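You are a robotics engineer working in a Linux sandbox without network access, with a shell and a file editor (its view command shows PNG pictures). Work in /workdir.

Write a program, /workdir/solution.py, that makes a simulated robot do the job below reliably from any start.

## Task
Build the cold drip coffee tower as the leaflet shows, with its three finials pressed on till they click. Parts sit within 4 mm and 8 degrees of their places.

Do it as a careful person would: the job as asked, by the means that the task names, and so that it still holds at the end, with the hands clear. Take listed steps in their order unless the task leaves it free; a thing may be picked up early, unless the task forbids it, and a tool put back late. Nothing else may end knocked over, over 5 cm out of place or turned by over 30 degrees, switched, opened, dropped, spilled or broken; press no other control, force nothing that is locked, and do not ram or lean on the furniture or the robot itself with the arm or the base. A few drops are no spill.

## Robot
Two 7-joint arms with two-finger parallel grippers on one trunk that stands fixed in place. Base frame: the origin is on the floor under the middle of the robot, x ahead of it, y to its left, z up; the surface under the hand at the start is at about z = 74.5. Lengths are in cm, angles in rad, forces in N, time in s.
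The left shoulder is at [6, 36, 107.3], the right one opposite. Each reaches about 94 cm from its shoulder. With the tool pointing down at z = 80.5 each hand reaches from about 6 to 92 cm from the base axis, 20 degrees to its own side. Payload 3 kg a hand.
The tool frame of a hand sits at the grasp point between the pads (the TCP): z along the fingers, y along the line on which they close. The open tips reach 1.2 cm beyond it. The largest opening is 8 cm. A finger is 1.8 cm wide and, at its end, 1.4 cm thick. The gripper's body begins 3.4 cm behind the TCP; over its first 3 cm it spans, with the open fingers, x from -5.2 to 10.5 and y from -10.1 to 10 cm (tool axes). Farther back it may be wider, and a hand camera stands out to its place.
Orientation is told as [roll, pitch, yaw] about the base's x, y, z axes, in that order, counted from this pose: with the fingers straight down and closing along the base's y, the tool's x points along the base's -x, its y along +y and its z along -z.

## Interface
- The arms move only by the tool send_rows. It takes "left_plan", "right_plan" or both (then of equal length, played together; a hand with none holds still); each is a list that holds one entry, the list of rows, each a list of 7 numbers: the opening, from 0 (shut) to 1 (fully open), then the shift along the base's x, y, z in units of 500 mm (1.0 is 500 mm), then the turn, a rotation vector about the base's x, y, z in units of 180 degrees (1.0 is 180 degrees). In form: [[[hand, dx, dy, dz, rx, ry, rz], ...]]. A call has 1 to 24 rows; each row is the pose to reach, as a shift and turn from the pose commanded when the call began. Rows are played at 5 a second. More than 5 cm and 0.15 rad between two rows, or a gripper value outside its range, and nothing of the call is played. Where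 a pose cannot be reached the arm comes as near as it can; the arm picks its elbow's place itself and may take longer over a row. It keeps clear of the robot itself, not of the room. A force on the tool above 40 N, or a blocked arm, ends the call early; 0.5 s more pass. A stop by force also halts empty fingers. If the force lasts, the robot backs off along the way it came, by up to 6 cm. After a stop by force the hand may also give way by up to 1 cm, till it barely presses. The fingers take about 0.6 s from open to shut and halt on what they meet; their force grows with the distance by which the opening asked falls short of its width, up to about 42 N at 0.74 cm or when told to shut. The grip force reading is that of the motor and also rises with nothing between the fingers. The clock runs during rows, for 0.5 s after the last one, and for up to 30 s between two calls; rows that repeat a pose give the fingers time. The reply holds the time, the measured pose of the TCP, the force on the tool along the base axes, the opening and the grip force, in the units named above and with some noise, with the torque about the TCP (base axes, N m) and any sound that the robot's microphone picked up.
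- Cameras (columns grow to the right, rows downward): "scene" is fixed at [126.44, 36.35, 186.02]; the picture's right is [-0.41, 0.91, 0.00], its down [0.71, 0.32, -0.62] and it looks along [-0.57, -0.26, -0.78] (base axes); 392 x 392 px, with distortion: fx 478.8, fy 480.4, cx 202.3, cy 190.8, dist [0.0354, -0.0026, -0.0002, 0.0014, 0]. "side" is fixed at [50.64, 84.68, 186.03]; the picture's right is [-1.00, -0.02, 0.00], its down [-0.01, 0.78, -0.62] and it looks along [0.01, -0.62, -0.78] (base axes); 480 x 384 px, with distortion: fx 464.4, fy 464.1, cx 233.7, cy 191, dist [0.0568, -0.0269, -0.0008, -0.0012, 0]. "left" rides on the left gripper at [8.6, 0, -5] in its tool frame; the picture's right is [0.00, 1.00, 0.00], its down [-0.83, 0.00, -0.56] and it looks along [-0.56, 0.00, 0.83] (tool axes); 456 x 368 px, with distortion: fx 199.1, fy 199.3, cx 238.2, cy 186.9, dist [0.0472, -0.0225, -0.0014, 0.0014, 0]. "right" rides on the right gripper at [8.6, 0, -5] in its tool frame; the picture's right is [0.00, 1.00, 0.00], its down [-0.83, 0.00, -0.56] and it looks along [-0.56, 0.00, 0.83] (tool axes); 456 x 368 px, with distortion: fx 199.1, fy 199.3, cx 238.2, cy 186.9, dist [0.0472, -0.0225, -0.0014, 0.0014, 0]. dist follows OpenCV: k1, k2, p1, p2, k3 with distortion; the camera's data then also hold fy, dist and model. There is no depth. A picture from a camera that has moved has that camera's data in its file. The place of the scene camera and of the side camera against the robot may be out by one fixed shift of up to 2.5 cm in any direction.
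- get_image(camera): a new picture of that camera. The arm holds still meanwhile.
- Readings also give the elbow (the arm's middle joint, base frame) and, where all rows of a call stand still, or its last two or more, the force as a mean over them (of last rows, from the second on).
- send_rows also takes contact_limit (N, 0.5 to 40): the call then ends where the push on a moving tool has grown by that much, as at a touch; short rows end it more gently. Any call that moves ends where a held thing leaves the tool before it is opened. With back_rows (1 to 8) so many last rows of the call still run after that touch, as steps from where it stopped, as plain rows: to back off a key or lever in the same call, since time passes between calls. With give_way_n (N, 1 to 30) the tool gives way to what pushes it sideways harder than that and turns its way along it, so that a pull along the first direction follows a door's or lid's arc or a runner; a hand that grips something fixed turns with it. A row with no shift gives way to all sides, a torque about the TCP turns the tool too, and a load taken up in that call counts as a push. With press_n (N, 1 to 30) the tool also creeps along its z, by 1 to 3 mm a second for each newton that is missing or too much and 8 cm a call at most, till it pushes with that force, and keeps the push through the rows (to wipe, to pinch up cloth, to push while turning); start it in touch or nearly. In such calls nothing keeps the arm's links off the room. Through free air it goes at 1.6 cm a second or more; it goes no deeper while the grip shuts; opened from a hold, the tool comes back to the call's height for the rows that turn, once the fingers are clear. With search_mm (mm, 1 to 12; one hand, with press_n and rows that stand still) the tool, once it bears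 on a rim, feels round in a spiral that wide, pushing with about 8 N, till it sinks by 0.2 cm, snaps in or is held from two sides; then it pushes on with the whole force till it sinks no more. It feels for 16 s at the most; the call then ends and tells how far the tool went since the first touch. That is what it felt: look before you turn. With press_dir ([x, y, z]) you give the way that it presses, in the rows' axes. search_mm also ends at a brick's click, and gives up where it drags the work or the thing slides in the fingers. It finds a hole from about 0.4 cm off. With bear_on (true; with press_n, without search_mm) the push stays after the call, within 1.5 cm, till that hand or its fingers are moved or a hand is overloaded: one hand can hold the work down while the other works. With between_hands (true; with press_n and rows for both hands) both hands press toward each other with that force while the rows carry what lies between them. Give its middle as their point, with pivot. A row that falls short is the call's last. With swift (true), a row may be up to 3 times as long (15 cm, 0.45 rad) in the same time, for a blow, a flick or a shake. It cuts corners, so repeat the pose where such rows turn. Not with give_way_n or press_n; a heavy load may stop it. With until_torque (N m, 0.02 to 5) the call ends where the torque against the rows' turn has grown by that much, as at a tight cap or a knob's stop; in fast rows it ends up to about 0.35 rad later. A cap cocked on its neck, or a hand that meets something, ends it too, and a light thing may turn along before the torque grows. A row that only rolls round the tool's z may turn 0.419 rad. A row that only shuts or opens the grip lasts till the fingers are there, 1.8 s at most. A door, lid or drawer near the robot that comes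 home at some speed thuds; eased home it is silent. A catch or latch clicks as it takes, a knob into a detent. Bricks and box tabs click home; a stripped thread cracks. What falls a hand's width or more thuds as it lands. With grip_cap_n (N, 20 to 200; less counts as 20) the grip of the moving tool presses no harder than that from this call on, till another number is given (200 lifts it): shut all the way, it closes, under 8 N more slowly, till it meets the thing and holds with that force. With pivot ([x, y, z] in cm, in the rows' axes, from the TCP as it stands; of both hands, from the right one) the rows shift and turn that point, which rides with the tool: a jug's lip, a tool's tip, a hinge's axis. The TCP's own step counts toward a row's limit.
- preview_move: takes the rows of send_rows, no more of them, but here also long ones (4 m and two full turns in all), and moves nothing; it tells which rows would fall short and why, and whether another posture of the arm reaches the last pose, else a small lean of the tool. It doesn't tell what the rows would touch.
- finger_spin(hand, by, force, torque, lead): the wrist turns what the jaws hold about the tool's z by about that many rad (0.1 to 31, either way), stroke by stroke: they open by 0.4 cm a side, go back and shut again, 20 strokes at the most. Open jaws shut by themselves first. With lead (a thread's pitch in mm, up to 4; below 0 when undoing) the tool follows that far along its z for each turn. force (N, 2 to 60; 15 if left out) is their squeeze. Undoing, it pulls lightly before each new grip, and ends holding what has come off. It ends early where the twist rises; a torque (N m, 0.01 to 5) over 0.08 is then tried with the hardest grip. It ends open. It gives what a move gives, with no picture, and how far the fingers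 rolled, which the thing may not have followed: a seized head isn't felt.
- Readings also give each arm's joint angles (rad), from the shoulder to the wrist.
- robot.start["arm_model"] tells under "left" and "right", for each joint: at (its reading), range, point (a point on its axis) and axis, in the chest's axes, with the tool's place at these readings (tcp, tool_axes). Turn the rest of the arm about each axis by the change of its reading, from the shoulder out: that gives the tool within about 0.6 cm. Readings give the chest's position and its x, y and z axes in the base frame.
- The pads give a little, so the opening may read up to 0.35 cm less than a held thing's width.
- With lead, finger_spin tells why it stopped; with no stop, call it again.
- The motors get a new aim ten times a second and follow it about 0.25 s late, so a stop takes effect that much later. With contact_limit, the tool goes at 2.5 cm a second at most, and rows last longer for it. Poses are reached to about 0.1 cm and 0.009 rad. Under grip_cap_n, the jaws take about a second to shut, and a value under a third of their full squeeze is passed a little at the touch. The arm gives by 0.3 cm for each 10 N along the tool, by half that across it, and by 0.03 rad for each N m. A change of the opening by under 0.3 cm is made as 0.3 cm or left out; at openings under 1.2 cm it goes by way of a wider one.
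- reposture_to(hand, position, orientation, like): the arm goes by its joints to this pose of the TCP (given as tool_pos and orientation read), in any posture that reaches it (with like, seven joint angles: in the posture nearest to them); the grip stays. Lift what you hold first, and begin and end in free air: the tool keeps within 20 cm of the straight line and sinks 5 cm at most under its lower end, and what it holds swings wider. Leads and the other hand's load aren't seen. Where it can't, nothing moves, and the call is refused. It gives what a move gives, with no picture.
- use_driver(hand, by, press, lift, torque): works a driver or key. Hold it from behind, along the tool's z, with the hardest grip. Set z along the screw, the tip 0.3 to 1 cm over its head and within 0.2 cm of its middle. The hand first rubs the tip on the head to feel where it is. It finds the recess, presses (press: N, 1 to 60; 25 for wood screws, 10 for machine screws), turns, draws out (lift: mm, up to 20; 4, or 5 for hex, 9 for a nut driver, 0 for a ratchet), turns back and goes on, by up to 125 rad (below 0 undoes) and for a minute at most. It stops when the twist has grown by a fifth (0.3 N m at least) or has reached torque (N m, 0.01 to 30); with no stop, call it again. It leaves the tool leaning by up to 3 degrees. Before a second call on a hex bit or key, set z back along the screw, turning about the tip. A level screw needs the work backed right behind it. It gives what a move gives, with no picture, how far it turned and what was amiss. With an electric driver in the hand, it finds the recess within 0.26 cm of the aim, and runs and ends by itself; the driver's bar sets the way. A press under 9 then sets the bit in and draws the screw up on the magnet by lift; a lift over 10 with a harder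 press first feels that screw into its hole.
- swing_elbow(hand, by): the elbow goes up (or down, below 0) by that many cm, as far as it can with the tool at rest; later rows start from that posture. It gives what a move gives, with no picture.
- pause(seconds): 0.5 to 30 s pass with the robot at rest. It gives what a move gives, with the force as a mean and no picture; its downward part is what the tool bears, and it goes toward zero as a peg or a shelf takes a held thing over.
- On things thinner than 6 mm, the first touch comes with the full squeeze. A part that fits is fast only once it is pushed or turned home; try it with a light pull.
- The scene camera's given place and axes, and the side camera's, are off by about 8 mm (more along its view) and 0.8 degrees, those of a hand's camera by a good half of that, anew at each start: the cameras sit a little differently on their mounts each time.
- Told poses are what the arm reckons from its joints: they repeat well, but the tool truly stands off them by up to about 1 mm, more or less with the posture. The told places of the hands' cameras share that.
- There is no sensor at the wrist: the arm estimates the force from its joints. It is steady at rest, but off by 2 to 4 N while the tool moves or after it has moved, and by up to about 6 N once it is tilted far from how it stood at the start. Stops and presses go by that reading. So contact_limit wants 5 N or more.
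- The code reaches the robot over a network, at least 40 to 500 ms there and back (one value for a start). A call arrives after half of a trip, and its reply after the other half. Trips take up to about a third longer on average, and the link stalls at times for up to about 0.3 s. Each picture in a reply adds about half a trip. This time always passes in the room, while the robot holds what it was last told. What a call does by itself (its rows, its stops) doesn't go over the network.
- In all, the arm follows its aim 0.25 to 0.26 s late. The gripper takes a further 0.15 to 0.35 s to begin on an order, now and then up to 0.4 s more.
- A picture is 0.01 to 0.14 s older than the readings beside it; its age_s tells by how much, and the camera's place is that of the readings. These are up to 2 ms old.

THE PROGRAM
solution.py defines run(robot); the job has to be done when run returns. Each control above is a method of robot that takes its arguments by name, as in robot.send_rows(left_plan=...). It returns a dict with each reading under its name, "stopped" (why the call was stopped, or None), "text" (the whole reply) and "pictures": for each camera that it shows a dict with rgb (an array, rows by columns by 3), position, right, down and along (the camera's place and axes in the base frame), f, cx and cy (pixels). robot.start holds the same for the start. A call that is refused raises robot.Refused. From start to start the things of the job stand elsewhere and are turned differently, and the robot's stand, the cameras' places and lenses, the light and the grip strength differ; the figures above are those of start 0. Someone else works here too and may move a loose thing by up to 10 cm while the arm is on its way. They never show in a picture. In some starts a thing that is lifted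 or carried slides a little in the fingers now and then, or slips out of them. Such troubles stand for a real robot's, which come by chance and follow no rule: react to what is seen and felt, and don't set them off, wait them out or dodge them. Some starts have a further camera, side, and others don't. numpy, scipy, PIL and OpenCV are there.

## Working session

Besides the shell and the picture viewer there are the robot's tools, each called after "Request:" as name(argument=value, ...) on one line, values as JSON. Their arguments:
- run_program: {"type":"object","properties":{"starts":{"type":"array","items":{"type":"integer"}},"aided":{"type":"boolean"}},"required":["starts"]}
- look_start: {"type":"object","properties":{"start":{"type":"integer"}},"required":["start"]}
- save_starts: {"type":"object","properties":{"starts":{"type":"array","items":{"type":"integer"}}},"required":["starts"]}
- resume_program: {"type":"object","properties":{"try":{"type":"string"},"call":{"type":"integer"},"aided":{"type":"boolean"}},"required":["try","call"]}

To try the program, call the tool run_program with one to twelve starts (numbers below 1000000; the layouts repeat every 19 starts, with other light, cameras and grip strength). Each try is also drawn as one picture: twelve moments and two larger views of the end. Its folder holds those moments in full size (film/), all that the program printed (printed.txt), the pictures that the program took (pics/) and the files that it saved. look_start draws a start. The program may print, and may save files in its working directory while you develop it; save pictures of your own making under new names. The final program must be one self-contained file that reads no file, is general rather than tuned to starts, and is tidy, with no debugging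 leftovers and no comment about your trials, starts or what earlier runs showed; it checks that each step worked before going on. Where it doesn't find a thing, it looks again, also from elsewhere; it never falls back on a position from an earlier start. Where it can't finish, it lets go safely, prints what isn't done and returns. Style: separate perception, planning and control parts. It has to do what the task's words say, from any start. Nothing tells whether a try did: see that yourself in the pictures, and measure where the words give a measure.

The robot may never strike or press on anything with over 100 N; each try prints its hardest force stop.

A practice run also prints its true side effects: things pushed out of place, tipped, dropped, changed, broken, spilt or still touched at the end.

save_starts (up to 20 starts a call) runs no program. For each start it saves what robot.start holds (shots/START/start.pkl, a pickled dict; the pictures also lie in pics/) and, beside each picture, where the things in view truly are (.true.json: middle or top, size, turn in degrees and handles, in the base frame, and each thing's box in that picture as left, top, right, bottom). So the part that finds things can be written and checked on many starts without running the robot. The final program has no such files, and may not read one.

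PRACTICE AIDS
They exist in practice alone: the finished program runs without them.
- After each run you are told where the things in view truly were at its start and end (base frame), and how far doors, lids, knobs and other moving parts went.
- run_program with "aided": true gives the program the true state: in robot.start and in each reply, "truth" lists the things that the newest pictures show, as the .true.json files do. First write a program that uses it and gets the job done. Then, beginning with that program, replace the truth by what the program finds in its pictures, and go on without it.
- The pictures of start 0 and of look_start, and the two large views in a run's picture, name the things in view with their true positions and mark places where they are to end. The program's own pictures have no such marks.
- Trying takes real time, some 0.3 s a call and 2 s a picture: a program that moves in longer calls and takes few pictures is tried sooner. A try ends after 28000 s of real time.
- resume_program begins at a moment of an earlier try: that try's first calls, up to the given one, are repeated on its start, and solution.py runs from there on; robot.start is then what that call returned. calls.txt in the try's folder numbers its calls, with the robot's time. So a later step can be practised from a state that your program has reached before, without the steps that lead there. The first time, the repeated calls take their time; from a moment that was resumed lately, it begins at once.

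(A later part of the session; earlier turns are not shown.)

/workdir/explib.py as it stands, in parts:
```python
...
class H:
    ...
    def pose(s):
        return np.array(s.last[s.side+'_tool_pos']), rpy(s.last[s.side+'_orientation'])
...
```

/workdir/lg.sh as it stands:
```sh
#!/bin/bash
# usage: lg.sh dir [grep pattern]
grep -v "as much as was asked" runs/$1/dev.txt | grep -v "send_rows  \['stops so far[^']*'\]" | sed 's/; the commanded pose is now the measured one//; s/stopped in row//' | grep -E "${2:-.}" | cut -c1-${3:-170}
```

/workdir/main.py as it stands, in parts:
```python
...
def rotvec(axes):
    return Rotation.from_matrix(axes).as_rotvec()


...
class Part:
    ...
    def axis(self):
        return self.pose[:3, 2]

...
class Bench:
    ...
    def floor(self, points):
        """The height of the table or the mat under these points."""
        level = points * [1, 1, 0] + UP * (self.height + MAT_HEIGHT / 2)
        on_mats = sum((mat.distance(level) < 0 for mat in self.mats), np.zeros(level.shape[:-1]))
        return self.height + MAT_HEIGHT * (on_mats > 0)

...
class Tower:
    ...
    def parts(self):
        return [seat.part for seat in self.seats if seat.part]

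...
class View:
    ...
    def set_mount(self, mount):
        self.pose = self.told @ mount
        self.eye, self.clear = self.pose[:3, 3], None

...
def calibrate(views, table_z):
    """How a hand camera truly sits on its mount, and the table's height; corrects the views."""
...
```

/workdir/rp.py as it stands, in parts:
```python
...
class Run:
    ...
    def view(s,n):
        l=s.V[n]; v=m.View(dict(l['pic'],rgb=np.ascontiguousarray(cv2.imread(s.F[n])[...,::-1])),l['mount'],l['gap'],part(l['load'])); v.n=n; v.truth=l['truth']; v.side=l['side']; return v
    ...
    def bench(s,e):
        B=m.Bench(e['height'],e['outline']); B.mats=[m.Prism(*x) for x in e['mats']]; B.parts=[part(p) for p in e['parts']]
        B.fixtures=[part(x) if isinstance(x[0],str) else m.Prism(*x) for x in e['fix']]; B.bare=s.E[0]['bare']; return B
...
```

Request:
run_program(starts=[20,22,23,24,25,27,28,31,33,35,37,38], aided=true)

```text
start 20: the program ran to its end; ended at 1236 s after 831 calls; force stops 3, the hardest at 40 N; side effects: none; picture: runs/023_start20/film.png
truly, at the start (base frame, cm): drip tower base middle [54.8, 3.6, 76.3], turned -102.0 degrees; drip carafe middle [61.8, 18.6, 79.0], turned 179.0 degrees; short tower post middle [69.6, 31.5, 81.8], turned -89.0 degrees; long tower post middle [67.2, -12.4, 82.4], turned -85.0 degrees; short tower post middle [69.6, 27.0, 81.8], turned -89.0 degrees; long tower post middle [67.6, -16.9, 82.4], turned -85.0 degrees; short tower post middle [69.6, 22.5, 81.8], turned -89.0 degrees; long tower post middle [68.1, -21.4, 82.4], turned -85.0 degrees; tower deck middle [53.0, 38.6, 77.1], turned -89.0 degrees; tower deck middle [52.3, -30.1, 77.1], turned -85.0 degrees; grounds glass middle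 [69.5, 56.1, 77.3], turned -173.0 degrees; filter stone middle [46.8, 18.2, 78.7], turned -141.0 degrees; water flask middle [73.7, -34.6, 80.4], turned 88.0 degrees; flask lid middle [59.0, -15.7, 77.0], turned -85.0 degrees; finial middle [46.3, -12.1, 76.5], turned 38.0 degrees; finial middle [44.6, -19.5, 76.5], turned -107.0 degrees
truly, at the end (base frame, cm): drip tower base middle [54.7, 3.5, 76.3], turned -101.0 degrees; drip carafe middle [54.8, 3.5, 80.5], turned -172.0 degrees; short tower post middle [50.7, -1.2, 83.0], turned -179.0 degrees; long tower post middle [50.7, -1.1, 94.9], turned -82.0 degrees; short tower post middle [60.8, 2.3, 83.0], turned -17.0 degrees; long tower post middle [60.8, 2.3, 94.9], turned -93.0 degrees; short tower post middle [52.7, 9.4, 83.0], turned -96.0 degrees; long tower post middle [52.7, 9.4, 94.9], turned -64.0 degrees; tower deck middle [54.7, 3.5, 100.6], turned -101.0 degrees; tower deck middle [54.8, 3.5, 87.6], turned -101.0 degrees; grounds glass middle [54.8, 3.5, 89.8], turned 150.0 degrees; filter stone middle [54.8, 3.5, 92.0], turned -152.0 degrees; water flask middle [73.7, -34.6, 80.4], turned 88.0 degrees; flask lid middle [59.0, -15.7, 77.0], turned -85.0 degrees; finial middle [52.7, 9.4, 102.1], turned 11.0 degrees; finial middle [49.4, -24.3, 76.5], turned -120.0 degrees
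Trying again: the fingers closed to 0.0 cm on the finial
Trying again: the left arm finds no way to the finial
Trying again: the finial has shifted
Trying again: the fingers closed to 0.0 cm on the finial
Trying again: the fingers closed to 0.0 cm on the finial
Trying again: the fingers closed to 1.4 cm on the finial
Trying again: the right arm finds no way to the finial
Trying again: the fingers closed to 1.3 cm on the finial
Trying again: the finial has shifted
Trying again: the finial has shifted
Trying again: the finial has been moved
Trying again: the fingers closed to 0.0 cm on the finial
Trying again: the fingers closed to 0.0 cm on the finial
Trying again: the fingers closed to 0.0 cm on the finial
Not done: finial, flask, lid.

start 22: the program ran to its end; ended at 1216 s after 834 calls; force stops 0; side effects: none; picture: runs/023_start22/film.png
truly, at the start (base frame, cm): drip tower base middle [58.9, -1.2, 76.3], turned -77.0 degrees; drip carafe middle [60.8, 13.9, 79.0], turned 69.0 degrees; short tower post middle [68.0, 27.0, 81.8], turned -90.0 degrees; long tower post middle [68.1, -17.7, 82.4], turned -89.0 degrees; short tower post middle [68.0, 22.5, 81.8], turned -90.0 degrees; long tower post middle [68.3, -22.2, 82.4], turned -89.0 degrees; short tower post middle [68.0, 18.0, 81.8], turned -90.0 degrees; long tower post middle [68.4, -26.7, 82.4], turned -89.0 degrees; tower deck middle [51.5, 34.2, 77.1], turned -90.0 degrees; tower deck middle [52.1, -34.4, 77.1], turned -89.0 degrees; grounds glass middle [75.2, 41.9, 77.7], turned 98.0 degrees; filter stone middle [47.2, 22.9, 79.1], turned -178.0 degrees; water flask middle [82.3, -38.0, 77.5], turned 92.0 degrees; flask lid middle [59.7, -20.5, 77.0], turned -89.0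 degrees; finial middle [52.9, -13.5, 75.5], turned -168.0 degrees; finial middle [48.1, -23.3, 76.5], turned -116.0 degrees
truly, at the end (base frame, cm): drip tower base middle [58.9, -1.2, 76.3], turned -77.0 degrees; drip carafe middle [59.0, -1.2, 80.5], turned 57.0 degrees; short tower post middle [57.1, -7.2, 83.0], turned -134.0 degrees; long tower post middle [57.2, -7.2, 94.9], turned -88.0 degrees; short tower post middle [64.9, 0.2, 83.0], turned -135.0 degrees; long tower post middle [65.0, 0.2, 94.9], turned -90.0 degrees; short tower post middle [54.7, 3.3, 83.0], turned -91.0 degrees; long tower post middle [54.8, 3.3, 94.9], turned -96.0 degrees; tower deck middle [59.0, -1.2, 100.6], turned -77.0 degrees; tower deck middle [59.0, -1.2, 87.6], turned -76.0 degrees; grounds glass middle [59.0, -1.2, 89.8], turned 97.0 degrees; filter stone middle [59.0, -1.2, 92.0], turned -178.0 degrees; water flask middle [59.1, -1.3, 102.9], turned 31.0 degrees; flask lid middle [59.1, -1.3, 109.5], turned -92.0 degrees; finial middle [54.8, 3.3, 102.1], turned 113.0 degrees; finial middle [57.2, -7.2, 102.1], turned -116.0 degrees
Trying again: the finial does not go in
Trying again: the finial has shifted
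The tower is built.

start 23: the program ran to its end; ended at 2717 s after 1584 calls; force stops 0; side effects: dt finial1 on the floor; picture: runs/023_start23/film.png
truly, at the start (base frame, cm): drip tower base middle [57.9, 5.7, 76.3], turned 63.0 degrees; drip carafe middle [62.7, 25.9, 79.3], turned -112.0 degrees; short tower post middle [71.2, 32.4, 81.8], turned -89.0 degrees; long tower post middle [72.1, -13.3, 82.4], turned -89.0 degrees; short tower post middle [71.3, 27.9, 81.8], turned -89.0 degrees; long tower post middle [72.2, -17.8, 82.4], turned -89.0 degrees; short tower post middle [71.4, 23.4, 81.8], turned -89.0 degrees; long tower post middle [72.3, -22.3, 82.4], turned -89.0 degrees; tower deck middle [54.6, 39.2, 77.1], turned -89.0 degrees; tower deck middle [56.0, -29.9, 77.1], turned -89.0 degrees; grounds glass middle [69.5, 43.3, 80.1], turned -89.0 degrees; filter stone middle [50.9, 25.4, 79.1], turned -89.0 degrees; water flask middle [77.5, -29.6, 80.4], turned 100.0 degrees; flask lid middle [64.0, -12.2, 77.0], turned -132.0 degrees; finial middle [57.9, -19.1, 76.5], turned 99.0 degrees; finial middle [56.4, -15.3, 76.5], turned -3.0 degrees
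truly, at the end (base frame, cm): drip tower base middle [57.9, 5.7, 76.3], turned 63.0 degrees; drip carafe middle [57.9, 5.7, 80.5], turned -137.0 degrees; short tower post middle [63.1, 9.2, 83.0], turned -160.0 degrees; long tower post middle [58.3, -0.5, 94.9], turned -86.0 degrees; short tower post middle [58.3, -0.5, 83.0], turned -84.0 degrees; long tower post middle [52.4, 8.6, 94.9], turned -82.0 degrees; short tower post middle [52.4, 8.6, 83.0], turned -86.0 degrees; long tower post middle [63.1, 9.2, 94.9], turned -101.0 degrees; tower deck middle [58.0, 5.8, 87.6], turned -57.0 degrees; tower deck middle [57.9, 5.8, 100.6], turned -57.0 degrees; grounds glass middle [58.0, 5.7, 89.8], turned -84.0 degrees; filter stone middle [57.9, 5.6, 92.0], turned -88.0 degrees; water flask middle [77.5, -29.6, 80.4], turned 100.0 degrees; flask lid middle [64.0, -12.2, 77.0], turned -132.0 degrees; finial middle [47.3, -9.3, 0.9], turned -9.0 degrees; finial middle [52.4, 8.6, 102.1], turned -3.0 degrees
Trying again: the finial slipped out of the right hand
Not done: finial, flask, lid.

start 24: the program ran to its end; ended at 945 s after 605 calls; force stops 0; side effects: none; picture: runs/023_start24/film.png
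truly, at the start (base frame, cm): drip tower base middle [50.7, 9.9, 76.3], turned 75.0 degrees; drip carafe middle [48.9, 30.9, 79.3], turned -90.0 degrees; short tower post middle [63.0, 37.0, 81.8], turned -92.0 degrees; long tower post middle [64.1, -8.8, 82.4], turned -93.0 degrees; short tower post middle [63.0, 32.5, 81.8], turned -90.0 degrees; long tower post middle [63.8, -13.3, 82.4], turned -93.0 degrees; short tower post middle [63.0, 28.0, 81.8], turned -90.0 degrees; long tower post middle [63.6, -17.8, 82.4], turned -93.0 degrees; tower deck middle [46.5, 44.2, 77.1], turned -90.0 degrees; tower deck middle [46.7, -24.1, 77.1], turned -93.0 degrees; grounds glass middle [77.2, 43.9, 77.3], turned 34.0 degrees; filter stone middle [67.5, 54.2, 78.6], turned 61.0 degrees; water flask middle [59.0, -34.7, 80.4], turned -167.0 degrees; flask lid middle [55.5, -10.9, 77.0], turned -93.0 degrees; finial middle [42.8, -7.7, 76.5], turned 127.0 degrees; finial middle [57.0, -3.6, 75.5], turned 164.0 degrees
truly, at the end (base frame, cm): drip tower base middle [50.7, 9.9, 76.3], turned 75.0 degrees; drip carafe middle [50.7, 9.9, 80.5], turned -99.0 degrees; short tower post middle [52.3, 3.9, 83.0], turned 150.0 degrees; long tower post middle [64.1, -8.8, 82.4], turned -93.0 degrees; short tower post middle [44.7, 11.5, 83.1], turned -78.0 degrees; long tower post middle [63.8, -13.3, 82.4], turned -93.0 degrees; short tower post middle [55.1, 14.3, 83.0], turned 168.0 degrees; long tower post middle [63.6, -17.8, 82.4], turned -93.0 degrees; tower deck middle [46.5, 44.2, 77.1], turned -90.0 degrees; tower deck middle [50.7, 10.0, 87.6], turned 75.0 degrees; grounds glass middle [50.8, 9.9, 89.8], turned -175.0 degrees; filter stone middle [56.6, 10.5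, 80.5], turned 50.0 degrees; water flask middle [59.0, -34.7, 80.4], turned -167.0 degrees; flask lid middle [55.5, -10.9, 77.0], turned -93.0 degrees; finial middle [42.8, -7.7, 76.5], turned 127.0 degrees; finial middle [54.9, 61.3, 75.5], turned -58.0 degrees
Trying again: the finial is not where it was
Trying again: the short post slipped out of the left hand
Trying again: the filter stone slipped out of the left hand
Trying again: no grip was found for the filter stone
Trying again: no grip was found for the filter stone
Trying again: no grip was found for the filter stone
Trying again: no grip was found for the filter stone
Trying again: no grip was found for the filter stone
Trying again: no grip was found for the filter stone
Trying again: no grip was found for the filter stone
Trying again: no grip was found for the filter stone
Trying again: no grip was found for the filter stone
Not done: filter stone, long post, deck, finial, flask, lid.

start 25: the program ran to its end; ended at 1116 s after 749 calls; force stops 0; side effects: none; picture: runs/023_start25/film.png
truly, at the start (base frame, cm): drip tower base middle [56.6, 11.7, 76.3], turned 27.0 degrees; drip carafe middle [57.7, 30.4, 79.3], turned 34.0 degrees; short tower post middle [65.8, 36.8, 81.8], turned -92.0 degrees; long tower post middle [68.0, -8.0, 82.4], turned -90.0 degrees; short tower post middle [65.7, 32.3, 81.8], turned -92.0 degrees; long tower post middle [68.0, -12.5, 82.4], turned -90.0 degrees; short tower post middle [65.5, 27.8, 81.8], turned -92.0 degrees; long tower post middle [68.0, -17.0, 82.4], turned -90.0 degrees; tower deck middle [49.6, 44.6, 77.1], turned -92.0 degrees; tower deck middle [51.5, -24.2, 77.1], turned -90.0 degrees; grounds glass middle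 [69.7, 59.9, 77.3], turned -17.0 degrees; filter stone middle [48.3, 30.3, 79.1], turned 159.0 degrees; water flask middle [81.6, -20.3, 77.5], turned 99.0 degrees; flask lid middle [59.5, -10.5, 77.0], turned -90.0 degrees; finial middle [52.0, -8.0, 76.5], turned -90.0 degrees; finial middle [52.9, -12.5, 76.5], turned -114.0 degrees
truly, at the end (base frame, cm): drip tower base middle [56.6, 11.6, 76.3], turned 27.0 degrees; drip carafe middle [56.7, 11.7, 80.5], turned 3.0 degrees; short tower post middle [62.8, 11.3, 83.0], turned -48.0 degrees; long tower post middle [53.3, 6.4, 94.9], turned -84.0 degrees; short tower post middle [53.3, 6.4, 83.0], turned -128.0 degrees; long tower post middle [62.8, 11.3, 94.9], turned -93.0 degrees; short tower post middle [53.8, 17.1, 83.0], turned -97.0 degrees; long tower post middle [53.8, 17.1, 94.9], turned -80.0 degrees; tower deck middle [56.7, 11.6, 100.6], turned -93.0 degrees; tower deck middle [56.7, 11.6, 87.6], turned -93.0 degrees; grounds glass middle [56.7, 11.5, 89.8], turned 42.0 degrees; filter stone middle [56.7, 11.5, 92.0], turned 163.0 degrees; water flask middle [56.7, 11.7, 102.9], turned 122.0 degrees; flask lid middle [56.6, 11.7, 109.5], turned -88.0 degrees; finial middle [62.8, 11.3, 102.1], turned -90.0 degrees; finial middle [53.8, 17.1, 102.1], turned -113.0 degrees
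Trying again: the long post slipped out of the right hand
The tower is built.

start 27: the program ran to its end; ended at 1123 s after 812 calls; force stops 0; side effects: none; picture: runs/023_start27/film.png
truly, at the start (base frame, cm): drip tower base middle [37.6, 3.0, 76.3], turned -87.0 degrees; drip carafe middle [41.5, 24.0, 79.3], turned -87.0 degrees; short tower post middle [52.6, 31.2, 81.8], turned -87.0 degrees; long tower post middle [51.6, -13.1, 82.4], turned -91.0 degrees; short tower post middle [52.8, 26.7, 81.8], turned -87.0 degrees; long tower post middle [51.5, -17.6, 82.4], turned -91.0 degrees; short tower post middle [53.1, 22.2, 81.8], turned -87.0 degrees; long tower post middle [51.4, -22.1, 82.4], turned -91.0 degrees; tower deck middle [35.7, 37.4, 77.1], turned -87.0 degrees; tower deck middle [34.7, -28.9, 77.1], turned -91.0 degrees; grounds glass middle [58.6, 38.1, 77.7], turned -5.0 degrees; filter stone middle [32.5, 23.5, 79.1], turned -87.0 degrees; water flask middle [54.8, -28.2, 80.4], turned 72.0 degrees; flask lid middle [44.8, -15.8, 77.0], turned -91.0 degrees; finial middle [28.1, -18.1, 76.5], turned -111.0 degrees; finial middle [29.2, -10.8, 76.5], turned 21.0 degrees
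truly, at the end (base frame, cm): drip tower base middle [37.6, 3.0, 76.3], turned -87.0 degrees; drip carafe middle [37.6, 2.9, 80.5], turned -85.0 degrees; short tower post middle [34.2, 8.2, 83.0], turned -90.0 degrees; long tower post middle [34.8, -2.6, 94.9], turned -84.0 degrees; short tower post middle [34.8, -2.6, 83.0], turned -90.0 degrees; long tower post middle [43.8, 3.4, 94.9], turned -90.0 degrees; short tower post middle [43.8, 3.3, 83.0], turned -62.0 degrees; long tower post middle [34.2, 8.2, 94.9], turned -78.0 degrees; tower deck middle [37.6, 3.0, 87.6], turned -87.0 degrees; tower deck middle [37.7, 3.0, 100.6], turned 153.0 degrees; grounds glass middle [37.6, 3.0, 89.8], turned -82.0 degrees; filter stone middle [37.7, 3.1, 92.0], turned -86.0 degrees; water flask middle [37.7, 3.1, 102.9], turned 77.0 degrees; flask lid middle [37.7, 3.0, 109.5], turned -85.0 degrees; finial middle [34.2, 8.2, 102.1], turned -110.0 degrees; finial middle [34.8, -2.6, 102.1], turned 22.0 degrees
Trying again: the fingers met something at the carafe
Trying again: the long post slipped out of the right hand
Trying again: the finial slipped out of the right hand
The tower is built.

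start 28: the program ran to its end; ended at 1362 s after 739 calls; force stops 0; side effects: none; picture: runs/023_start28/film.png
truly, at the start (base frame, cm): drip tower base middle [39.2, 0.9, 76.3], turned 63.0 degrees; drip carafe middle [43.2, 20.8, 79.3], turned -93.0 degrees; short tower post middle [55.1, 26.6, 81.8], turned -96.0 degrees; long tower post middle [54.9, -17.1, 82.4], turned -94.0 degrees; short tower post middle [54.8, 22.1, 81.8], turned -93.0 degrees; long tower post middle [54.6, -21.6, 82.4], turned -94.0 degrees; short tower post middle [54.6, 17.6, 81.8], turned -93.0 degrees; long tower post middle [54.3, -26.0, 82.4], turned -94.0 degrees; tower deck middle [39.1, 34.8, 77.1], turned -93.0 degrees; tower deck middle [37.3, -32.1, 77.1], turned -94.0 degrees; grounds glass middle [60.9, 28.1, 77.3], turned 21.0 degrees; filter stone middle [27.9, 21.6, 78.6], turned 172.0 degrees; water flask middle [47.8, -25.4, 78.8], turned 14.0 degrees; flask lid middle [45.9, -17.9, 77.0], turned -95.0 degrees; finial middle [27.3, -19.0, 75.5], turned -158.0 degrees; finial middle [39.5, -17.3, 76.5], turned -127.0 degrees
truly, at the end (base frame, cm): drip tower base middle [39.2, 0.9, 76.3], turned 63.0 degrees; drip carafe middle [39.3, 0.9, 80.5], turned -92.0 degrees; short tower post middle [39.5, -5.3, 83.0], turned -116.0 degrees; long tower post middle [39.5, -5.3, 94.9], turned -103.0 degrees; short tower post middle [33.7, 3.7, 83.0], turned -61.0 degrees; long tower post middle [33.7, 3.8, 94.9], turned -97.0 degrees; short tower post middle [44.5, 4.3, 83.0], turned -157.0 degrees; long tower post middle [44.5, 4.3, 94.9], turned -93.0 degrees; tower deck middle [39.3, 0.9, 100.6], turned -57.0 degrees; tower deck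 middle [39.3, 0.9, 87.6], turned -57.0 degrees; grounds glass middle [39.4, 0.8, 89.8], turned 36.0 degrees; filter stone middle [39.4, 0.8, 92.0], turned -111.0 degrees; water flask middle [39.2, 1.0, 102.9], turned 56.0 degrees; flask lid middle [39.2, 1.0, 109.5], turned -99.0 degrees; finial middle [33.7, 3.8, 102.1], turned -158.0 degrees; finial middle [39.5, -5.3, 102.1], turned -79.0 degrees
Trying again: the filter stone has shifted
Trying again: the left arm finds no way to the finial
Trying again: the left arm finds no way to the finial
The tower is built.

start 31: the program ran to its end; ended at 1214 s after 706 calls; force stops 0; side effects: none; picture: runs/023_start31/film.png
truly, at the start (base frame, cm): drip tower base middle [42.3, -4.4, 76.3], turned -179.0 degrees; drip carafe middle [50.7, 16.3, 79.3], turned 58.0 degrees; short tower post middle [57.2, 22.3, 81.8], turned -91.0 degrees; long tower post middle [57.8, -22.3, 82.4], turned -85.0 degrees; short tower post middle [57.1, 17.8, 81.8], turned -91.0 degrees; long tower post middle [58.2, -26.8, 82.4], turned -85.0 degrees; short tower post middle [57.0, 13.3, 81.8], turned -91.0 degrees; long tower post middle [58.6, -31.2, 82.4], turned -85.0 degrees; tower deck middle [40.8, 29.8, 77.1], turned -91.0 degrees; tower deck middle [42.9, -40.0, 77.1], turned -85.0 degrees; grounds glass middle [60.4, 36.7, 79.9], turned -47.0 degrees; filter stone middle [40.4, 16.8, 79.1], turned 32.0 degrees; water flask middle [60.2, -49.3, 80.4], turned -103.0 degrees; flask lid middle [49.6, -25.6, 77.0], turned -85.0 degrees; finial middle [30.7, -23.5, 75.5], turned 101.0 degrees; finial middle [39.8, -28.5, 76.5], turned -85.0 degrees
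truly, at the end (base frame, cm): drip tower base middle [42.3, -4.4, 76.3], turned -179.0 degrees; drip carafe middle [42.2, -4.3, 80.5], turned -95.0 degrees; short tower post middle [42.4, -10.7, 83.0], turned -115.0 degrees; long tower post middle [36.8, -1.4, 94.9], turned -82.0 degrees; short tower post middle [36.8, -1.4, 83.0], turned -52.0 degrees; long tower post middle [42.4, -10.7, 94.9], turned -82.0 degrees; short tower post middle [47.6, -1.3, 83.0], turned -152.0 degrees; long tower post middle [47.6, -1.3, 94.9], turned -89.0 degrees; tower deck middle [42.3, -4.4, 100.6], turned 61.0 degrees; tower deck middle [42.3, -4.4, 87.6], turned -59.0 degrees; grounds glass middle [42.4, -4.4, 89.8], turned -50.0 degrees; filter stone middle [42.3, -4.4, 92.0], turned 32.0 degrees; water flask middle [42.3, -4.4, 102.9], turned -96.0 degrees; flask lid middle [42.3, -4.3, 109.5], turned -84.0 degrees; finial middle [36.8, -1.4, 102.1], turned 148.0 degrees; finial middle [47.6, -1.3, 102.1], turned -85.0 degrees
The tower is built.

start 33: the program ran to its end; ended at 1105 s after 768 calls; force stops 0; side effects: none; picture: runs/023_start33/film.png
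truly, at the start (base frame, cm): drip tower base middle [43.7, 2.7, 76.3], turned 178.0 degrees; drip carafe middle [49.5, 26.8, 79.3], turned -95.0 degrees; short tower post middle [61.6, 32.2, 81.8], turned -95.0 degrees; long tower post middle [58.0, -13.0, 82.4], turned -90.0 degrees; short tower post middle [61.1, 27.7, 81.8], turned -95.0 degrees; long tower post middle [58.0, -17.5, 82.4], turned -90.0 degrees; short tower post middle [60.7, 23.2, 81.8], turned -95.0 degrees; long tower post middle [58.0, -22.0, 82.4], turned -90.0 degrees; tower deck middle [45.8, 40.9, 77.1], turned -95.0 degrees; tower deck middle [41.5, -29.2, 77.1], turned -90.0 degrees; grounds glass middle [61.1, 43.3, 80.1], turned -95.0 degrees; filter stone middle [40.8, 24.3, 79.1], turned 76.0 degrees; water flask middle [71.1, -28.4, 77.5], turned 107.0 degrees; flask lid middle [49.5, -15.5, 77.0], turned -90.0 degrees; finial middle [53.5, -9.4, 75.5], turned 44.0 degrees; finial middle [42.4, -18.0, 76.5], turned 110.0 degrees
truly, at the end (base frame, cm): drip tower base middle [43.7, 2.7, 76.3], turned 178.0 degrees; drip carafe middle [43.6, 2.7, 80.5], turned -98.0 degrees; short tower post middle [43.5, -3.5, 83.0], turned -133.0 degrees; long tower post middle [43.5, -3.5, 94.9], turned -86.0 degrees; short tower post middle [38.4, 6.0, 83.0], turned -69.0 degrees; long tower post middle [49.1, 5.7, 95.0], turned -91.0 degrees; short tower post middle [49.1, 5.7, 83.0], turned -157.0 degrees; long tower post middle [38.4, 6.1, 94.9], turned -94.0 degrees; tower deck middle [43.6, 2.8, 100.6], turned -62.0 degrees; tower deck middle [43.7, 2.8, 87.6], turned 178.0 degrees; grounds glass middle [43.7, 2.8, 89.8], turned -99.0 degrees; filter stone middle [43.7, 2.8,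 92.0], turned 77.0 degrees; water flask middle [43.5, 2.8, 102.9], turned 146.0 degrees; flask lid middle [43.5, 2.8, 109.5], turned -91.0 degrees; finial middle [38.4, 6.1, 102.1], turned 44.0 degrees; finial middle [49.1, 5.7, 102.1], turned 110.0 degrees
Trying again: the carafe has shifted
The tower is built.

start 35: the program ran to its end; ended at 1048 s after 734 calls; force stops 0; side effects: none; picture: runs/023_start35/film.png
truly, at the start (base frame, cm): drip tower base middle [57.2, 10.9, 76.3], turned -155.0 degrees; drip carafe middle [63.0, 30.7, 79.3], turned -135.0 degrees; short tower post middle [70.4, 37.7, 81.8], turned -88.0 degrees; long tower post middle [72.7, -8.5, 82.4], turned -91.0 degrees; short tower post middle [70.6, 33.2, 81.8], turned -88.0 degrees; long tower post middle [72.6, -13.0, 82.4], turned -91.0 degrees; short tower post middle [70.7, 28.7, 81.8], turned -88.0 degrees; long tower post middle [72.6, -17.5, 82.4], turned -91.0 degrees; tower deck middle [53.7, 44.3, 77.1], turned -88.0 degrees; tower deck middle [55.9, -24.4, 77.1], turned -91.0 degrees; grounds glass middle [77.1, 47.1, 77.8], turned -18.0 degrees; filter stone middle [46.9, 28.8, 79.1], turned 117.0 degrees; water flask middle [69.5, -34.5, 80.4], turned -115.0 degrees; flask lid middle [65.6, -11.0, 77.0], turned -173.0 degrees; finial middle [56.7, -8.2, 76.5], turned -91.0 degrees; finial middle [55.0, -12.3, 76.5], turned 84.0 degrees
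truly, at the end (base frame, cm): drip tower base middle [57.2, 10.9, 76.3], turned -155.0 degrees; drip carafe middle [57.3, 11.0, 80.5], turned -170.0 degrees; short tower post middle [51.0, 11.5, 83.0], turned -73.0 degrees; long tower post middle [59.9, 5.3, 94.9], turned -83.0 degrees; short tower post middle [60.7, 16.1, 83.0], turned -108.0 degrees; long tower post middle [51.0, 11.5, 94.9], turned -93.0 degrees; short tower post middle [59.8, 5.3, 83.0], turned -95.0 degrees; long tower post middle [60.8, 16.1, 94.9], turned -88.0 degrees; tower deck middle [57.3, 11.0, 100.6], turned -155.0 degrees; tower deck middle [57.2, 11.0, 87.6], turned 85.0 degrees; grounds glass middle [57.3, 11.0, 89.8], turned 20.0 degrees; filter stone middle [57.4, 11.0, 92.0], turned 121.0 degrees; water flask middle [57.3, 11.0, 102.9], turned -105.0 degrees; flask lid middle [57.3, 11.0, 109.5], turned -173.0 degrees; finial middle [59.9, 5.3, 102.1], turned -91.0 degrees; finial middle [60.7, 16.1, 102.1], turned 76.0 degrees
Trying again: the filter stone is not where it was
Trying again: the finial has been moved
The tower is built.

start 37: the program ran to its end; ended at 1138 s after 754 calls; force stops 0; side effects: none; picture: runs/023_start37/film.png
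truly, at the start (base frame, cm): drip tower base middle [49.8, 16.0, 76.3], turned -97.0 degrees; drip carafe middle [50.8, 31.5, 79.3], turned -75.0 degrees; short tower post middle [60.5, 42.2, 81.8], turned -93.0 degrees; long tower post middle [65.6, -4.6, 82.4], turned -96.0 degrees; short tower post middle [60.3, 37.7, 81.8], turned -93.0 degrees; long tower post middle [65.1, -9.1, 82.4], turned -96.0 degrees; short tower post middle [60.1, 33.2, 81.8], turned -93.0 degrees; long tower post middle [64.7, -13.6, 82.4], turned -96.0 degrees; tower deck middle [44.3, 50.1, 77.1], turned -93.0 degrees; tower deck middle [47.5, -19.0, 77.1], turned -96.0 degrees; grounds glass middle [63.5, 48.3, 79.9], turned -83.0 degrees; filter stone middle [42.3, 29.5, 78.6], turned 94.0 degrees; water flask middle [75.7, -28.6, 77.5], turned -114.0 degrees; flask lid middle [56.9, -6.2, 77.0], turned -96.0 degrees; finial middle [45.8, 5.0, 75.5], turned -179.0 degrees; finial middle [44.5, -4.9, 76.5], turned 98.0 degrees
truly, at the end (base frame, cm): drip tower base middle [49.8, 16.0, 76.3], turned -97.0 degrees; drip carafe middle [49.7, 16.1, 80.5], turned -66.0 degrees; short tower post middle [55.9, 15.3, 83.0], turned -152.0 degrees; long tower post middle [46.0, 11.1, 94.9], turned -90.0 degrees; short tower post middle [46.0, 11.0, 83.0], turned -130.0 degrees; long tower post middle [47.3, 21.7, 94.9], turned -94.0 degrees; short tower post middle [47.3, 21.7, 83.0], turned -94.0 degrees; long tower post middle [56.0, 15.3, 94.9], turned -114.0 degrees; tower deck middle [49.8, 16.0, 100.6], turned -97.0 degrees; tower deck middle [49.8, 16.0, 87.6], turned -97.0 degrees; grounds glass middle [49.8, 16.0, 89.8], turned -94.0 degrees; filter stone middle [49.8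, 15.9, 92.0], turned 93.0 degrees; water flask middle [49.8, 16.0, 102.9], turned -85.0 degrees; flask lid middle [49.8, 16.0, 109.5], turned -99.0 degrees; finial middle [46.0, 11.1, 102.1], turned -79.0 degrees; finial middle [56.0, 15.3, 102.1], turned 97.0 degrees
Trying again: the deck slipped out of the left hand
Trying again: the left arm finds no way to the lid
The tower is built.

start 38: the program ran to its end; ended at 2702 s after 1491 calls; force stops 0; side effects: dt high2 on the floor; picture: runs/023_start38/film.png
truly, at the start (base frame, cm): drip tower base middle [44.1, 3.4, 76.3], turned 85.0 degrees; drip carafe middle [51.9, 23.2, 79.3], turned -86.0 degrees; short tower post middle [62.9, 30.4, 81.8], turned -86.0 degrees; long tower post middle [63.0, -14.3, 82.4], turned -96.0 degrees; short tower post middle [63.2, 25.9, 81.8], turned -86.0 degrees; long tower post middle [62.5, -18.8, 82.4], turned -96.0 degrees; short tower post middle [63.5, 21.4, 81.8], turned -86.0 degrees; long tower post middle [62.0, -23.2, 82.4], turned -96.0 degrees; tower deck middle [46.0, 36.5, 77.1], turned -86.0 degrees; tower deck middle [44.8, -28.6, 77.1], turned -96.0 degrees; grounds glass middle [74.6, 38.3, 77.3], turned 104.0 degrees; filter stone middle [36.3, 23.6, 78.6], turned 28.0 degrees; water flask middle [65.1, -33.0, 80.4], turned 3.0 degrees; flask lid middle [54.3, -15.8, 77.0], turned -96.0 degrees; finial middle [46.0, -10.5, 76.5], turned -60.0 degrees; finial middle [41.7, -16.2, 76.5], turned -90.0 degrees
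truly, at the end (base frame, cm): drip tower base middle [44.1, 3.4, 76.3], turned 85.0 degrees; drip carafe middle [44.1, 3.3, 80.5], turned -118.0 degrees; short tower post middle [46.7, -2.2, 83.1], turned -109.0 degrees; long tower post middle [46.8, -2.2, 95.0], turned -95.0 degrees; short tower post middle [37.9, 3.9, 83.0], turned -46.0 degrees; long tower post middle [44.4, -72.1, 1.0], turned -17.0 degrees; short tower post middle [47.6, 8.5, 83.0], turned -118.0 degrees; long tower post middle [37.9, 4.0, 94.9], turned -81.0 degrees; tower deck middle [46.0, 36.5, 77.1], turned -86.0 degrees; tower deck middle [44.1, 3.5, 87.6], turned 86.0 degrees; grounds glass middle [44.0, 3.5, 89.8], turned 159.0 degrees; filter stone middle [44.0, 3.5, 92.0], turned 26.0 degrees; water flask middle [65.1, -33.0, 80.4], turned 3.0 degrees; flask lid middle [54.3, -15.8, 77.0], turned -96.0 degrees; finial middle [46.0, -10.5, 76.5], turned -60.0 degrees; finial middle [41.7, -16.2, 76.5], turned -90.0 degrees
Trying again: the long post slipped out of the right hand
Trying again: the long post slipped out of the right hand
Not done: long post, deck, finial, flask, lid.
```

```bash
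cd /workdir && ./lg.sh 023_start20 "finial|NOWAY|confirm|gap|send_rows" 175 | awk '/inspect finial/{f=1} f' | sed 's/; the commanded pose.*\[\([0-9]*\.[0-9]*, -\?[0-9]\)/ [\1/' | sed -n 1,64p
```

```text
122s c79 p24 inspect finial 3 [ 46.08 -12.12  76.87] err[-0.22 -0.02  0.37] t0.0/0 s0.59 moved 0.6
144s c94 p28   confirm [61.79 18.38 79.13] err[-0.01 -0.22  0.13] t19.5/20 s0.55
147s c96 p29   confirm [61.79 18.38 79.11] err[-0.01 -0.22  0.11] t19.5/20 s0.55
151s c98 p29   gap 5.94 q [ 0.34  0.52  0.03  1.97 -0.45  0.84 -0.84]
186s c127 p38   confirm [69.63 22.36 81.88] err[ 0.03 -0.14  0.08] t0.0/0 s0.61
189s c129 p39   confirm [69.63 22.35 81.89] err[ 0.03 -0.15  0.09] t0.0/0 s0.61
193s c131 p39   gap 2.02 q [ 0.1   0.52  0.12  1.81 -0.09  0.81 -0.79]
228s c160 p48   confirm [69.57 26.86 81.89] err[-0.03 -0.14  0.09] t0.0/0 s0.70
232s c162 p49   confirm [69.55 26.86 81.87] err[-0.05 -0.14  0.07] t0.0/0 s0.70
236s c164 p49   gap 2.02 q [-0.07  0.51  0.23  1.85 -0.15  0.8  -1.33]
272s c193 p58   confirm [69.55 31.37 81.91] err[-0.05 -0.13  0.11] t0.0/0 s0.74
276s c195 p59   confirm [69.55 31.37 81.91] err[-0.05 -0.13  0.11] t0.0/0 s0.74
280s c197 p59   gap 1.94 q [-0.01  0.49  0.09  1.87 -0.06  0.79 -0.67]
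311s c211 p63     send_rows  ['the left tool went since the first touch: [0.04, -0.02, -0.14]'] [50.76, -1.11, 86.38] [-0.9, -0.5, 8.3] 1.94
339s c231 p68   confirm [ 52.12 -30.27  76.85] err[-0.18 -0.17 -0.25] t0.0/0 s0.74 dyaw0.4
341s c233 p69   confirm [ 52.12 -30.28  76.86] err[-0.18 -0.18 -0.24] t0.0/0 s0.74 dyaw0.4
346s c235 p69   gap 5.72 q [-0.11  0.32  0.14  2.42 -0.11  0.41 -0.49]
387s c270 p79   confirm [69.47 55.9  77.34] err[-0.03 -0.2   0.04] t90.0/90 s0.58
391s c272 p80   confirm [69.47 55.9  77.34] err[-0.03 -0.2   0.04] t90.0/90 s0.58
395s c274 p80   gap 5.54 q [-0.42  0.83 -0.05  1.51  0.6   1.08 -2.27]
438s c307 p90   confirm [46.82 17.99 78.78] err[ 0.02 -0.21  0.08] t25.7/26 s0.66
440s c309 p91   confirm [46.83 18.   78.78] err[ 0.03 -0.2   0.08] t25.7/26 s0.66
444s c311 p91   gap 1.19 q [ 0.87  0.12 -0.38  2.55 -0.57  0.5   0.19]
491s c344 p100   confirm [ 67.17 -12.67  82.19] err[-0.03 -0.27 -0.21] t0.0/0 s0.58
495s c346 p101   confirm [ 67.16 -12.67  82.22] err[-0.04 -0.27 -0.18] t0.0/0 s0.58
499s c348 p101   gap 1.98 q [ 0.31  0.51  0.06  1.78 -0.04  0.85 -0.92]
534s c376 p110   confirm [ 67.66 -17.17  82.17] err[ 0.06 -0.27 -0.23] t0.0/0 s0.64
538s c378 p111   confirm [ 67.66 -17.17  82.17] err[ 0.06 -0.27 -0.23] t0.0/0 s0.64
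542s c380 p111   gap 1.94 q [ 0.17  0.48  0.14  1.84 -0.09  0.83 -1.22]
578s c408 p120   confirm [ 67.95 -21.61  82.22] err[-0.15 -0.21 -0.18] t0.0/0 s0.55
581s c410 p121   confirm [ 67.96 -21.61  82.21] err[-0.14 -0.21 -0.19] t0.0/0 s0.55
585s c412 p121   gap 1.91 q [ 0.05  0.47  0.2   1.86 -0.11  0.83 -0.74]
625s c443 p130   confirm [52.96 38.44 77.17] err[-0.04 -0.16  0.07] t0.0/0 s0.71 dyaw-0.4
627s c445 p131   confirm [52.96 38.44 77.17] err[-0.04 -0.16  0.07] t0.0/0 s0.71 dyaw-0.5
632s c447 p131   gap 5.76 q [-0.29  0.35  0.13  2.39 -0.13  0.4  -0.56]
671s c478 p140 inspect finial 3 [ 46.24 -12.38  76.87] err[-0.06 -0.28  0.37] t0.0/0 s0.59 moved 0.3
676s c481 p141   confirm [ 46.24 -12.38  76.32] err[-0.06 -0.28 -0.18] t0.0/0 s0.59
676s c481 p141 inspect finial 4 [ 46.24 -12.38  76.87] err[-0.06 -0.28  0.37] t0.0/0 s0.56 moved 0.5
676s c481 p141 PICK finial right c3.6 seat lean 0 slant 0
679s c483 p142   confirm [ 46.24 -12.38  76.33] err[-0.06 -0.28 -0.17] t0.0/0 s0.59
682s c484 p142     send_rows  6 (right hand): the held thing left the tool [2.7, 1.9, 0.8] 0.0
682s c484 p142 MISHAP the fingers closed to 0.0 cm on the finial
704s c499 p145 inspect finial 3 [ 46.29 -12.3   76.87] err[-0.01 -0.2   0.37] t0.0/0 s0.72 moved 0.5
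708s c500 p145 NOWAY left [ 47.72 -17.72  82.76] [ 46.29 -12.3   81.12] [-0. -0. -1.] [ 0.59  0.75  0.37  1.67 -0.36  0.78 -0.19]
708s c500 p145 MISHAP the left arm finds no way to the finial
727s c512 p148 inspect finial 3 [ 44.39 -19.45  76.87] err[-0.21  0.05  0.37] t0.0/0 s0.54 moved 0.6
732s c515 p149   confirm [ 44.4  -19.45  76.3 ] err[-0.2   0.05 -0.2 ] t0.0/0 s0.54
732s c515 p149 inspect finial 4 [ 44.4  -19.45  76.87] err[-0.2   0.05  0.37] t0.0/0 s0.55 moved 0.6
732s c515 p149 PICK finial right c4.7 seat lean 0 slant 0
736s c517 p150 MISHAP the finial has shifted
757s c530 p153 inspect finial 3 [ 50.06 -19.51  76.87] err[ 5.46 -0.01  0.37] t0.0/0 s0.57 moved 0.7
763s c533 p154   confirm [ 50.05 -19.51  76.28] err[ 5.45 -0.01 -0.22] t0.0/0 s0.57
763s c533 p154 inspect finial 4 [ 50.05 -19.51  76.87] err[ 5.45 -0.01  0.37] t0.0/0 s0.56 moved 0.6
763s c533 p154 PICK finial right c5.1 seat lean 0 slant 0
767s c535 p155   confirm [ 50.05 -19.51  76.3 ] err[ 5.45 -0.01 -0.2 ] t0.0/0 s0.57
770s c536 p155     send_rows  6 (right hand): the held thing left the tool [49.82, -19.33, 78.85] [-0.2, 1.9, 0.3] 0.0
770s c536 p155 MISHAP the fingers closed to 0.0 cm on the finial
794s c551 p158 inspect finial 3 [ 46.23 -12.29  76.87] err[-0.07 -0.19  0.37] t0.0/0 s0.67 moved 0.1
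799s c554 p159   confirm [ 46.23 -12.29  76.66] err[-0.07 -0.19  0.16] t0.0/0 s0.67
799s c554 p159 inspect finial 4 [ 46.23 -12.29  76.87] err[-0.07 -0.19  0.37] t0.0/0 s0.66 moved 0.2
799s c554 p159 PICK finial left c5.1 seat lean 0 slant 0
802s c556 p160   confirm [ 46.23 -12.28  76.64] err[-0.07 -0.18  0.14] t0.0/0 s0.67
805s c557 p160     send_rows  6 (left hand): the force on the tool passed its limit at 40 N (the readings [] [46.42, -12.27, 78.81] [-0.1, -1.8, 2.0] 0.0
805s c557 p160 MISHAP the fingers closed to 0.0 cm on the finial
```

```bash
cd /workdir && for s in 23 24 25 27 37 38; do echo "== $s"; grep -B1 -A1 "slipped" runs/023_start$s/dev.txt | grep -v MISHAP | sed 's/send_rows stopped in row//; s/hand): the held thing left the tool; the commanded pose is now the//' | awk '/search_near/{n=split($0,a,"\x27, \x27"); print "   ->", substr(a[n],1,110); next} !/^--/{print substr($0,1,130)}'; done
```

```text
== 23
1068s c599 p174      10 (right hand): the held thing left the tool; the commanded pose is now th ['heard: thud'] [58.33, -13.27, 1
1070s c600 p174     send_rows  ['heard: thud, thud'] [58.33, -13.27, 112.41] [0.3, -0.8, 0.7] 0.0
== 24
371s c231 p69      4 (left   [] [63.06, 27.92, 88.49] [0.7, -0.4, -0.5] 1.0
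373s c233 p70   load [-0.04  0.02  3.14] [-0.04 -0.16  0.  ] s0.73
667s c429 p125      8 (left   [] [59.36, 10.46, 100.92] [2.4, 0.6, -0.9] 0.0
   -> 680s c443 p129 search_near filter stone []
== 25
635s c421 p124      10 (right hand): the held thing left the tool; the commanded pose is now th ['heard: thud'] [63.18, -5.31, 113
   -> [64.9  -9.31 82.41] err[-0.1  -0.01  0.01] t0.1/0 s0.68']
== 27
659s c457 p135      6 (right  [] [51.38, -22.07, 91.14] [-1.5, -1.2, 0.0] 0.36
   -> [ 51.39 -22.04  82.44] err[0.09 0.06 0.04] t0.0/0 s0.67']
950s c677 p195      5 (right  [] [63.73, -43.68, 80.51] [-0.8, -1.7, -0.4] 0.0
   -> [ 61.2  -44.22  75.39] err[ 26.4  -41.62 -26.71] t111.4/0 s0.70']
== 37
382s c249 p75      6 (left   [] [50.43, -15.12, 81.23] [-0.3, 0.6, -0.1] 4.77
   -> [ 47.86 -18.6   77.02] err[ 0.06  0.1  -0.08] t0.2/0 s0.83 dyaw-0.4']
== 38
672s c393 p116      6 (right  [] [62.43, -18.67, 91.04] [-0.2, 0.4, -2.9] 0.9
674s c395 p117   load [-0.56  0.01  3.04] [-0.04 -2.18  0.  ] s0.69
678s c397 p117      12 (right hand): the held thing left the tool; the commanded pose is now th ['heard: thud'] [47.52, -36.3, 99.
680s c398 p117     send_rows  ['heard: thud'] [47.52, -36.3, 99.78] [1.6, 1.4, -1.6] 0.0
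```

```bash
cd /workdir && sed -n 75,95p src/h_kin.py; sed -n 95,155p src/c_cam.py; cat > t50.py <<'E'
from rp import *
for d in sorted(os.listdir('runs')):
    if d[:3] in('013','014','023'):
        R=Run(d); B=R.bench(R.E[0]); z=[p.pose[2,3]-(B.floor(p.centre)-B.height) for p in B.parts if p.kind in(m.BASE,m.SHORT_POST,m.LONG_POST,m.LID,m.FINIAL) and p.axis[2]>.98]
        print('%s %.2f %.2f %.2f'%(d[4:],B.height-74.5,np.median(z)-74.5,B.parts[[p.kind for p in B.parts].index(m.BASE)].pose[2,3]-74.5),end=' | ')
E
OMP_NUM_THREADS=1 python t50.py
```

```text
def twist_between(start, end):
    """The turn about the tool's z that is left when its z has been swung from one pose to the other."""
    swung = swing(start[..., :3, 2], end[..., :3, 2]) @ start[..., :3, :3]
    return np.arctan2((swung[..., 1] * end[..., :3, 0]).sum(-1), (swung[..., 0] * end[..., :3, 0]).sum(-1))


def path_through(start, end, corners=(), laps=0, count=None, stride=4.0):
    """Poses along straight lines through the corners; the tool turns between the first corner and the last."""
    points = np.array([start[:3, 3], *corners, end[:3, 3]])
    twist = twist_between(start, end) + 2 * np.pi * laps
    lean = rotvec(swing(start[:3, 2], end[:3, 2]))
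    lengths = np.r_[0, np.cumsum(np.linalg.norm(np.diff(points, axis=0), axis=1) + 1e-3)]
    turned = np.interp(lengths, lengths[[1, -2] if len(corners) else [0, -1]], [0, 1])
    efforts = np.maximum(np.diff(lengths) / stride, np.diff(turned) * (abs(twist) + np.linalg.norm(lean)) / 0.13)
    marks = np.r_[0, np.cumsum(np.ceil(efforts))]
    rows = np.linspace(0, marks[-1], (count or int(marks[-1])) + 1)[1:]
    shares = np.interp(rows, marks, turned)[:, None]
    positions = np.stack([np.interp(rows, marks, points[:, k]) for k in range(3)], 1)
    return make_pose(positions, turn(shares * lean) @ start[:3, :3] @ turn(shares * twist * UP))




def table_equations(views, middle, height, step, blur):
    """Normal equations for the mount (6) and the table's height that make the views agree."""
    span = np.arange(-40, 40, step)
    grid = lattice(middle[0] + span, middle[1] + span, [height])[:, :, 0].astype(np.float32)
    bands, seen = map(np.array, zip(*[table_texture(view, grid, blur) for view in views]))
    window = (int(12 * blur) | 1,) * 2
    trust = seen.copy()
    for _ in range(2):
        total = (bands * trust).sum(0)
        for i, band in enumerate(bands):
            others = total - band * trust[i]
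            match = cv2.blur(band * others, window) / np.sqrt(cv2.blur(others * others, window) + 0.05)
            trust[i] = seen[i] * np.clip((match - 0.45) / 0.35, 0.001, 1)
    weight = trust.sum(0) + 1e-6
    mosaic = (bands * trust).sum(0) / weight
    slope = np.stack(np.gradient(mosaic, step), -1)
    cells = (weight > 1.5) & (np.linalg.norm(slope, axis=-1) > 0.4 / (blur * step))
    slope, trust = slope[cells], trust[:, cells]
    error = bands[:, cells] - mosaic[cells]
    trust = trust / (1 + (error / 0.7) ** 2)
    rows = []
    for view in views:
        ray = grid[cells] - view.eye
        pull = np.c_[slope, -(slope * ray[:, :2]).sum(1) / ray[:, 2]]
        rows.append(np.c_[-pull @ view.pose[:3, :3], -np.cross(ray, pull) @ view.pose[:3, :3], pull[:, 2]])
    rows = np.array(rows)
    rows -= (rows * trust[..., None]).sum(0) / (trust.sum(0) + 1e-6)[:, None]
    rows, error, trust = rows.reshape(-1, 7), error.ravel(), trust.ravel() * 0.05 / blur ** 2
    return (rows * trust[:, None]).T @ rows, (rows * trust[:, None]).T @ error


def pad_equations(view, pads):
    """Normal equations for the mount that put the finger pads where the pictures show them."""
    spots = to_world(view.tool, PAD_SPOTS)
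    now = view.project(spots)
    rows = np.zeros((4, 7))
    for k, nudge in enumerate(np.eye(6) * 1e-4):
        moved = view.pose @ inverse(make_pose(nudge[:3], turn(nudge[3:]))) @ inverse(view.pose)
        rows[:, k] = (view.project(to_world(moved, spots)) - now).ravel() / 1e-4
    return 4 * rows.T @ rows, 4 * rows.T @ (now - pads).ravel()


def calibrate(views, table_z):
    """How a hand camera truly sits on its mount, and the table's height; corrects the views."""
    pads, mount = find_pads(views), np.eye(4)
    middle = np.mean([view.eye for view in views], 0)
    damping = np.diag([1, 1, 1, 3e3, 3e3, 3e3, 1.0])
    for step, blur in [(None, None)] + [(0.4, 1.6)] * 3 + [(0.3, 1.2)] * 3 + [(0.2, 1.0)] * 3:
        matrix, vector = pad_equations(views[0], pads)
        if step:
            more = table_equations(views, middle, table_z, step, blur)
            matrix, vector = matrix + more[0], vector + more[1]
        change = -np.linalg.solve(matrix + damping * (1 if step else [1, 1, 1, 1e4, 1e4, 1e4, 1]), vector)
        mount, table_z = mount @ make_pose(change[:3], turn(change[3:6])), table_z + change[6]
        for view in views:
            view.set_mount(mount)
    return mount, table_z


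start0 -0.03 -0.01 -0.07 | start10 -0.05 -0.02 -0.16 | start11 -0.00 -0.00 -0.18 | start13 -0.06 0.10 0.13 | start15 -0.01 -0.02 -0.06 | start17 -0.01 0.03 0.01 | start2 -0.03 0.07 0.14 | start7 -0.04 -0.03 -0.03 | start1 -0.02 0.01 -0.10 | start12 -0.02 0.05 0.06 | start15 -0.01 -0.02 -0.09 | start18 -0.02 -0.04 -0.07 | start3 -0.06 -0.04 -0.31 | start4 -0.00 -0.01 -0.28 | start5 -0.02 0.03 0.12 | start9 -0.03 -0.02 -0.10 | start20 0.32 -0.25 -0.03 | start22 -0.02 0.02 0.01 | start23 -0.01 -0.01 -0.18 | start24 -0.04 0.04 0.18 | start25 -0.03 0.04 -0.06 | start27 -0.02 0.04 0.07 | start28 -0.10 -0.13 -0.29 | start31 -0.04 -0.04 -0.02 | start33 -0.01 0.01 -0.05 | start35 -0.11 -0.14 -0.20 | start37 -0.06 0.04 0.04 | start38 -0.01 -0.03 0.13 | 
```

```bash
cd /workdir && cat > t51.py <<'E'
from rp import *
import sys
ims=[]
for d in sys.argv[1:]:
    R=Run(d)
    for side in('left','right'):
        V=[R.view(n) for n in range(18) if R.V[n]['side']==side and R.V[n]['call']<R.V[0]['call']+80][:9]
        for v in V: v.set_mount(np.eye(4))
        mt,h=m.calibrate(V,74.5); print(d,side,len(V),'%.2f'%(h-74.5),mt[:3,3],np.degrees(m.rotvec(mt[:3,:3])))
        if d==sys.argv[1]: ims+=[V[0].rgb[...,::-1],V[3].rgb[...,::-1]]
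cv2.imwrite('v/a.png',cv2.resize(np.hstack(ims),None,fx=.8,fy=.8))
E
OMP_NUM_THREADS=1 python t51.py 023_start20 023_start28 023_start35 014_start1
```

```text
023_start20 left 9 0.01 [0.36 0.28 0.38] [-0.12 -0.07  0.33]
023_start20 right 9 0.62 [0.1  0.55 0.76] [-0.57 -0.28  0.37]
023_start28 left 9 0.01 [0.36 0.22 0.23] [-0.33 -0.05 -0.15]
023_start28 right 9 -0.20 [ 0.04  0.64 -0.41] [-0.33  0.51 -0.02]
023_start35 left 9 -0.17 [ 0.45  0.64 -0.65] [0.12 0.28 0.63]
023_start35 right 9 -0.05 [ 0.24  0.05 -0.43] [ 0.04 -0.53  0.45]
014_start1 left 9 0.02 [ 0.3   0.23 -0.42] [-0.22 -0.01  0.15]
014_start1 right 9 -0.05 [-0.47 -0.31 -0.26] [ 0.19  0.2  -0.03]
```

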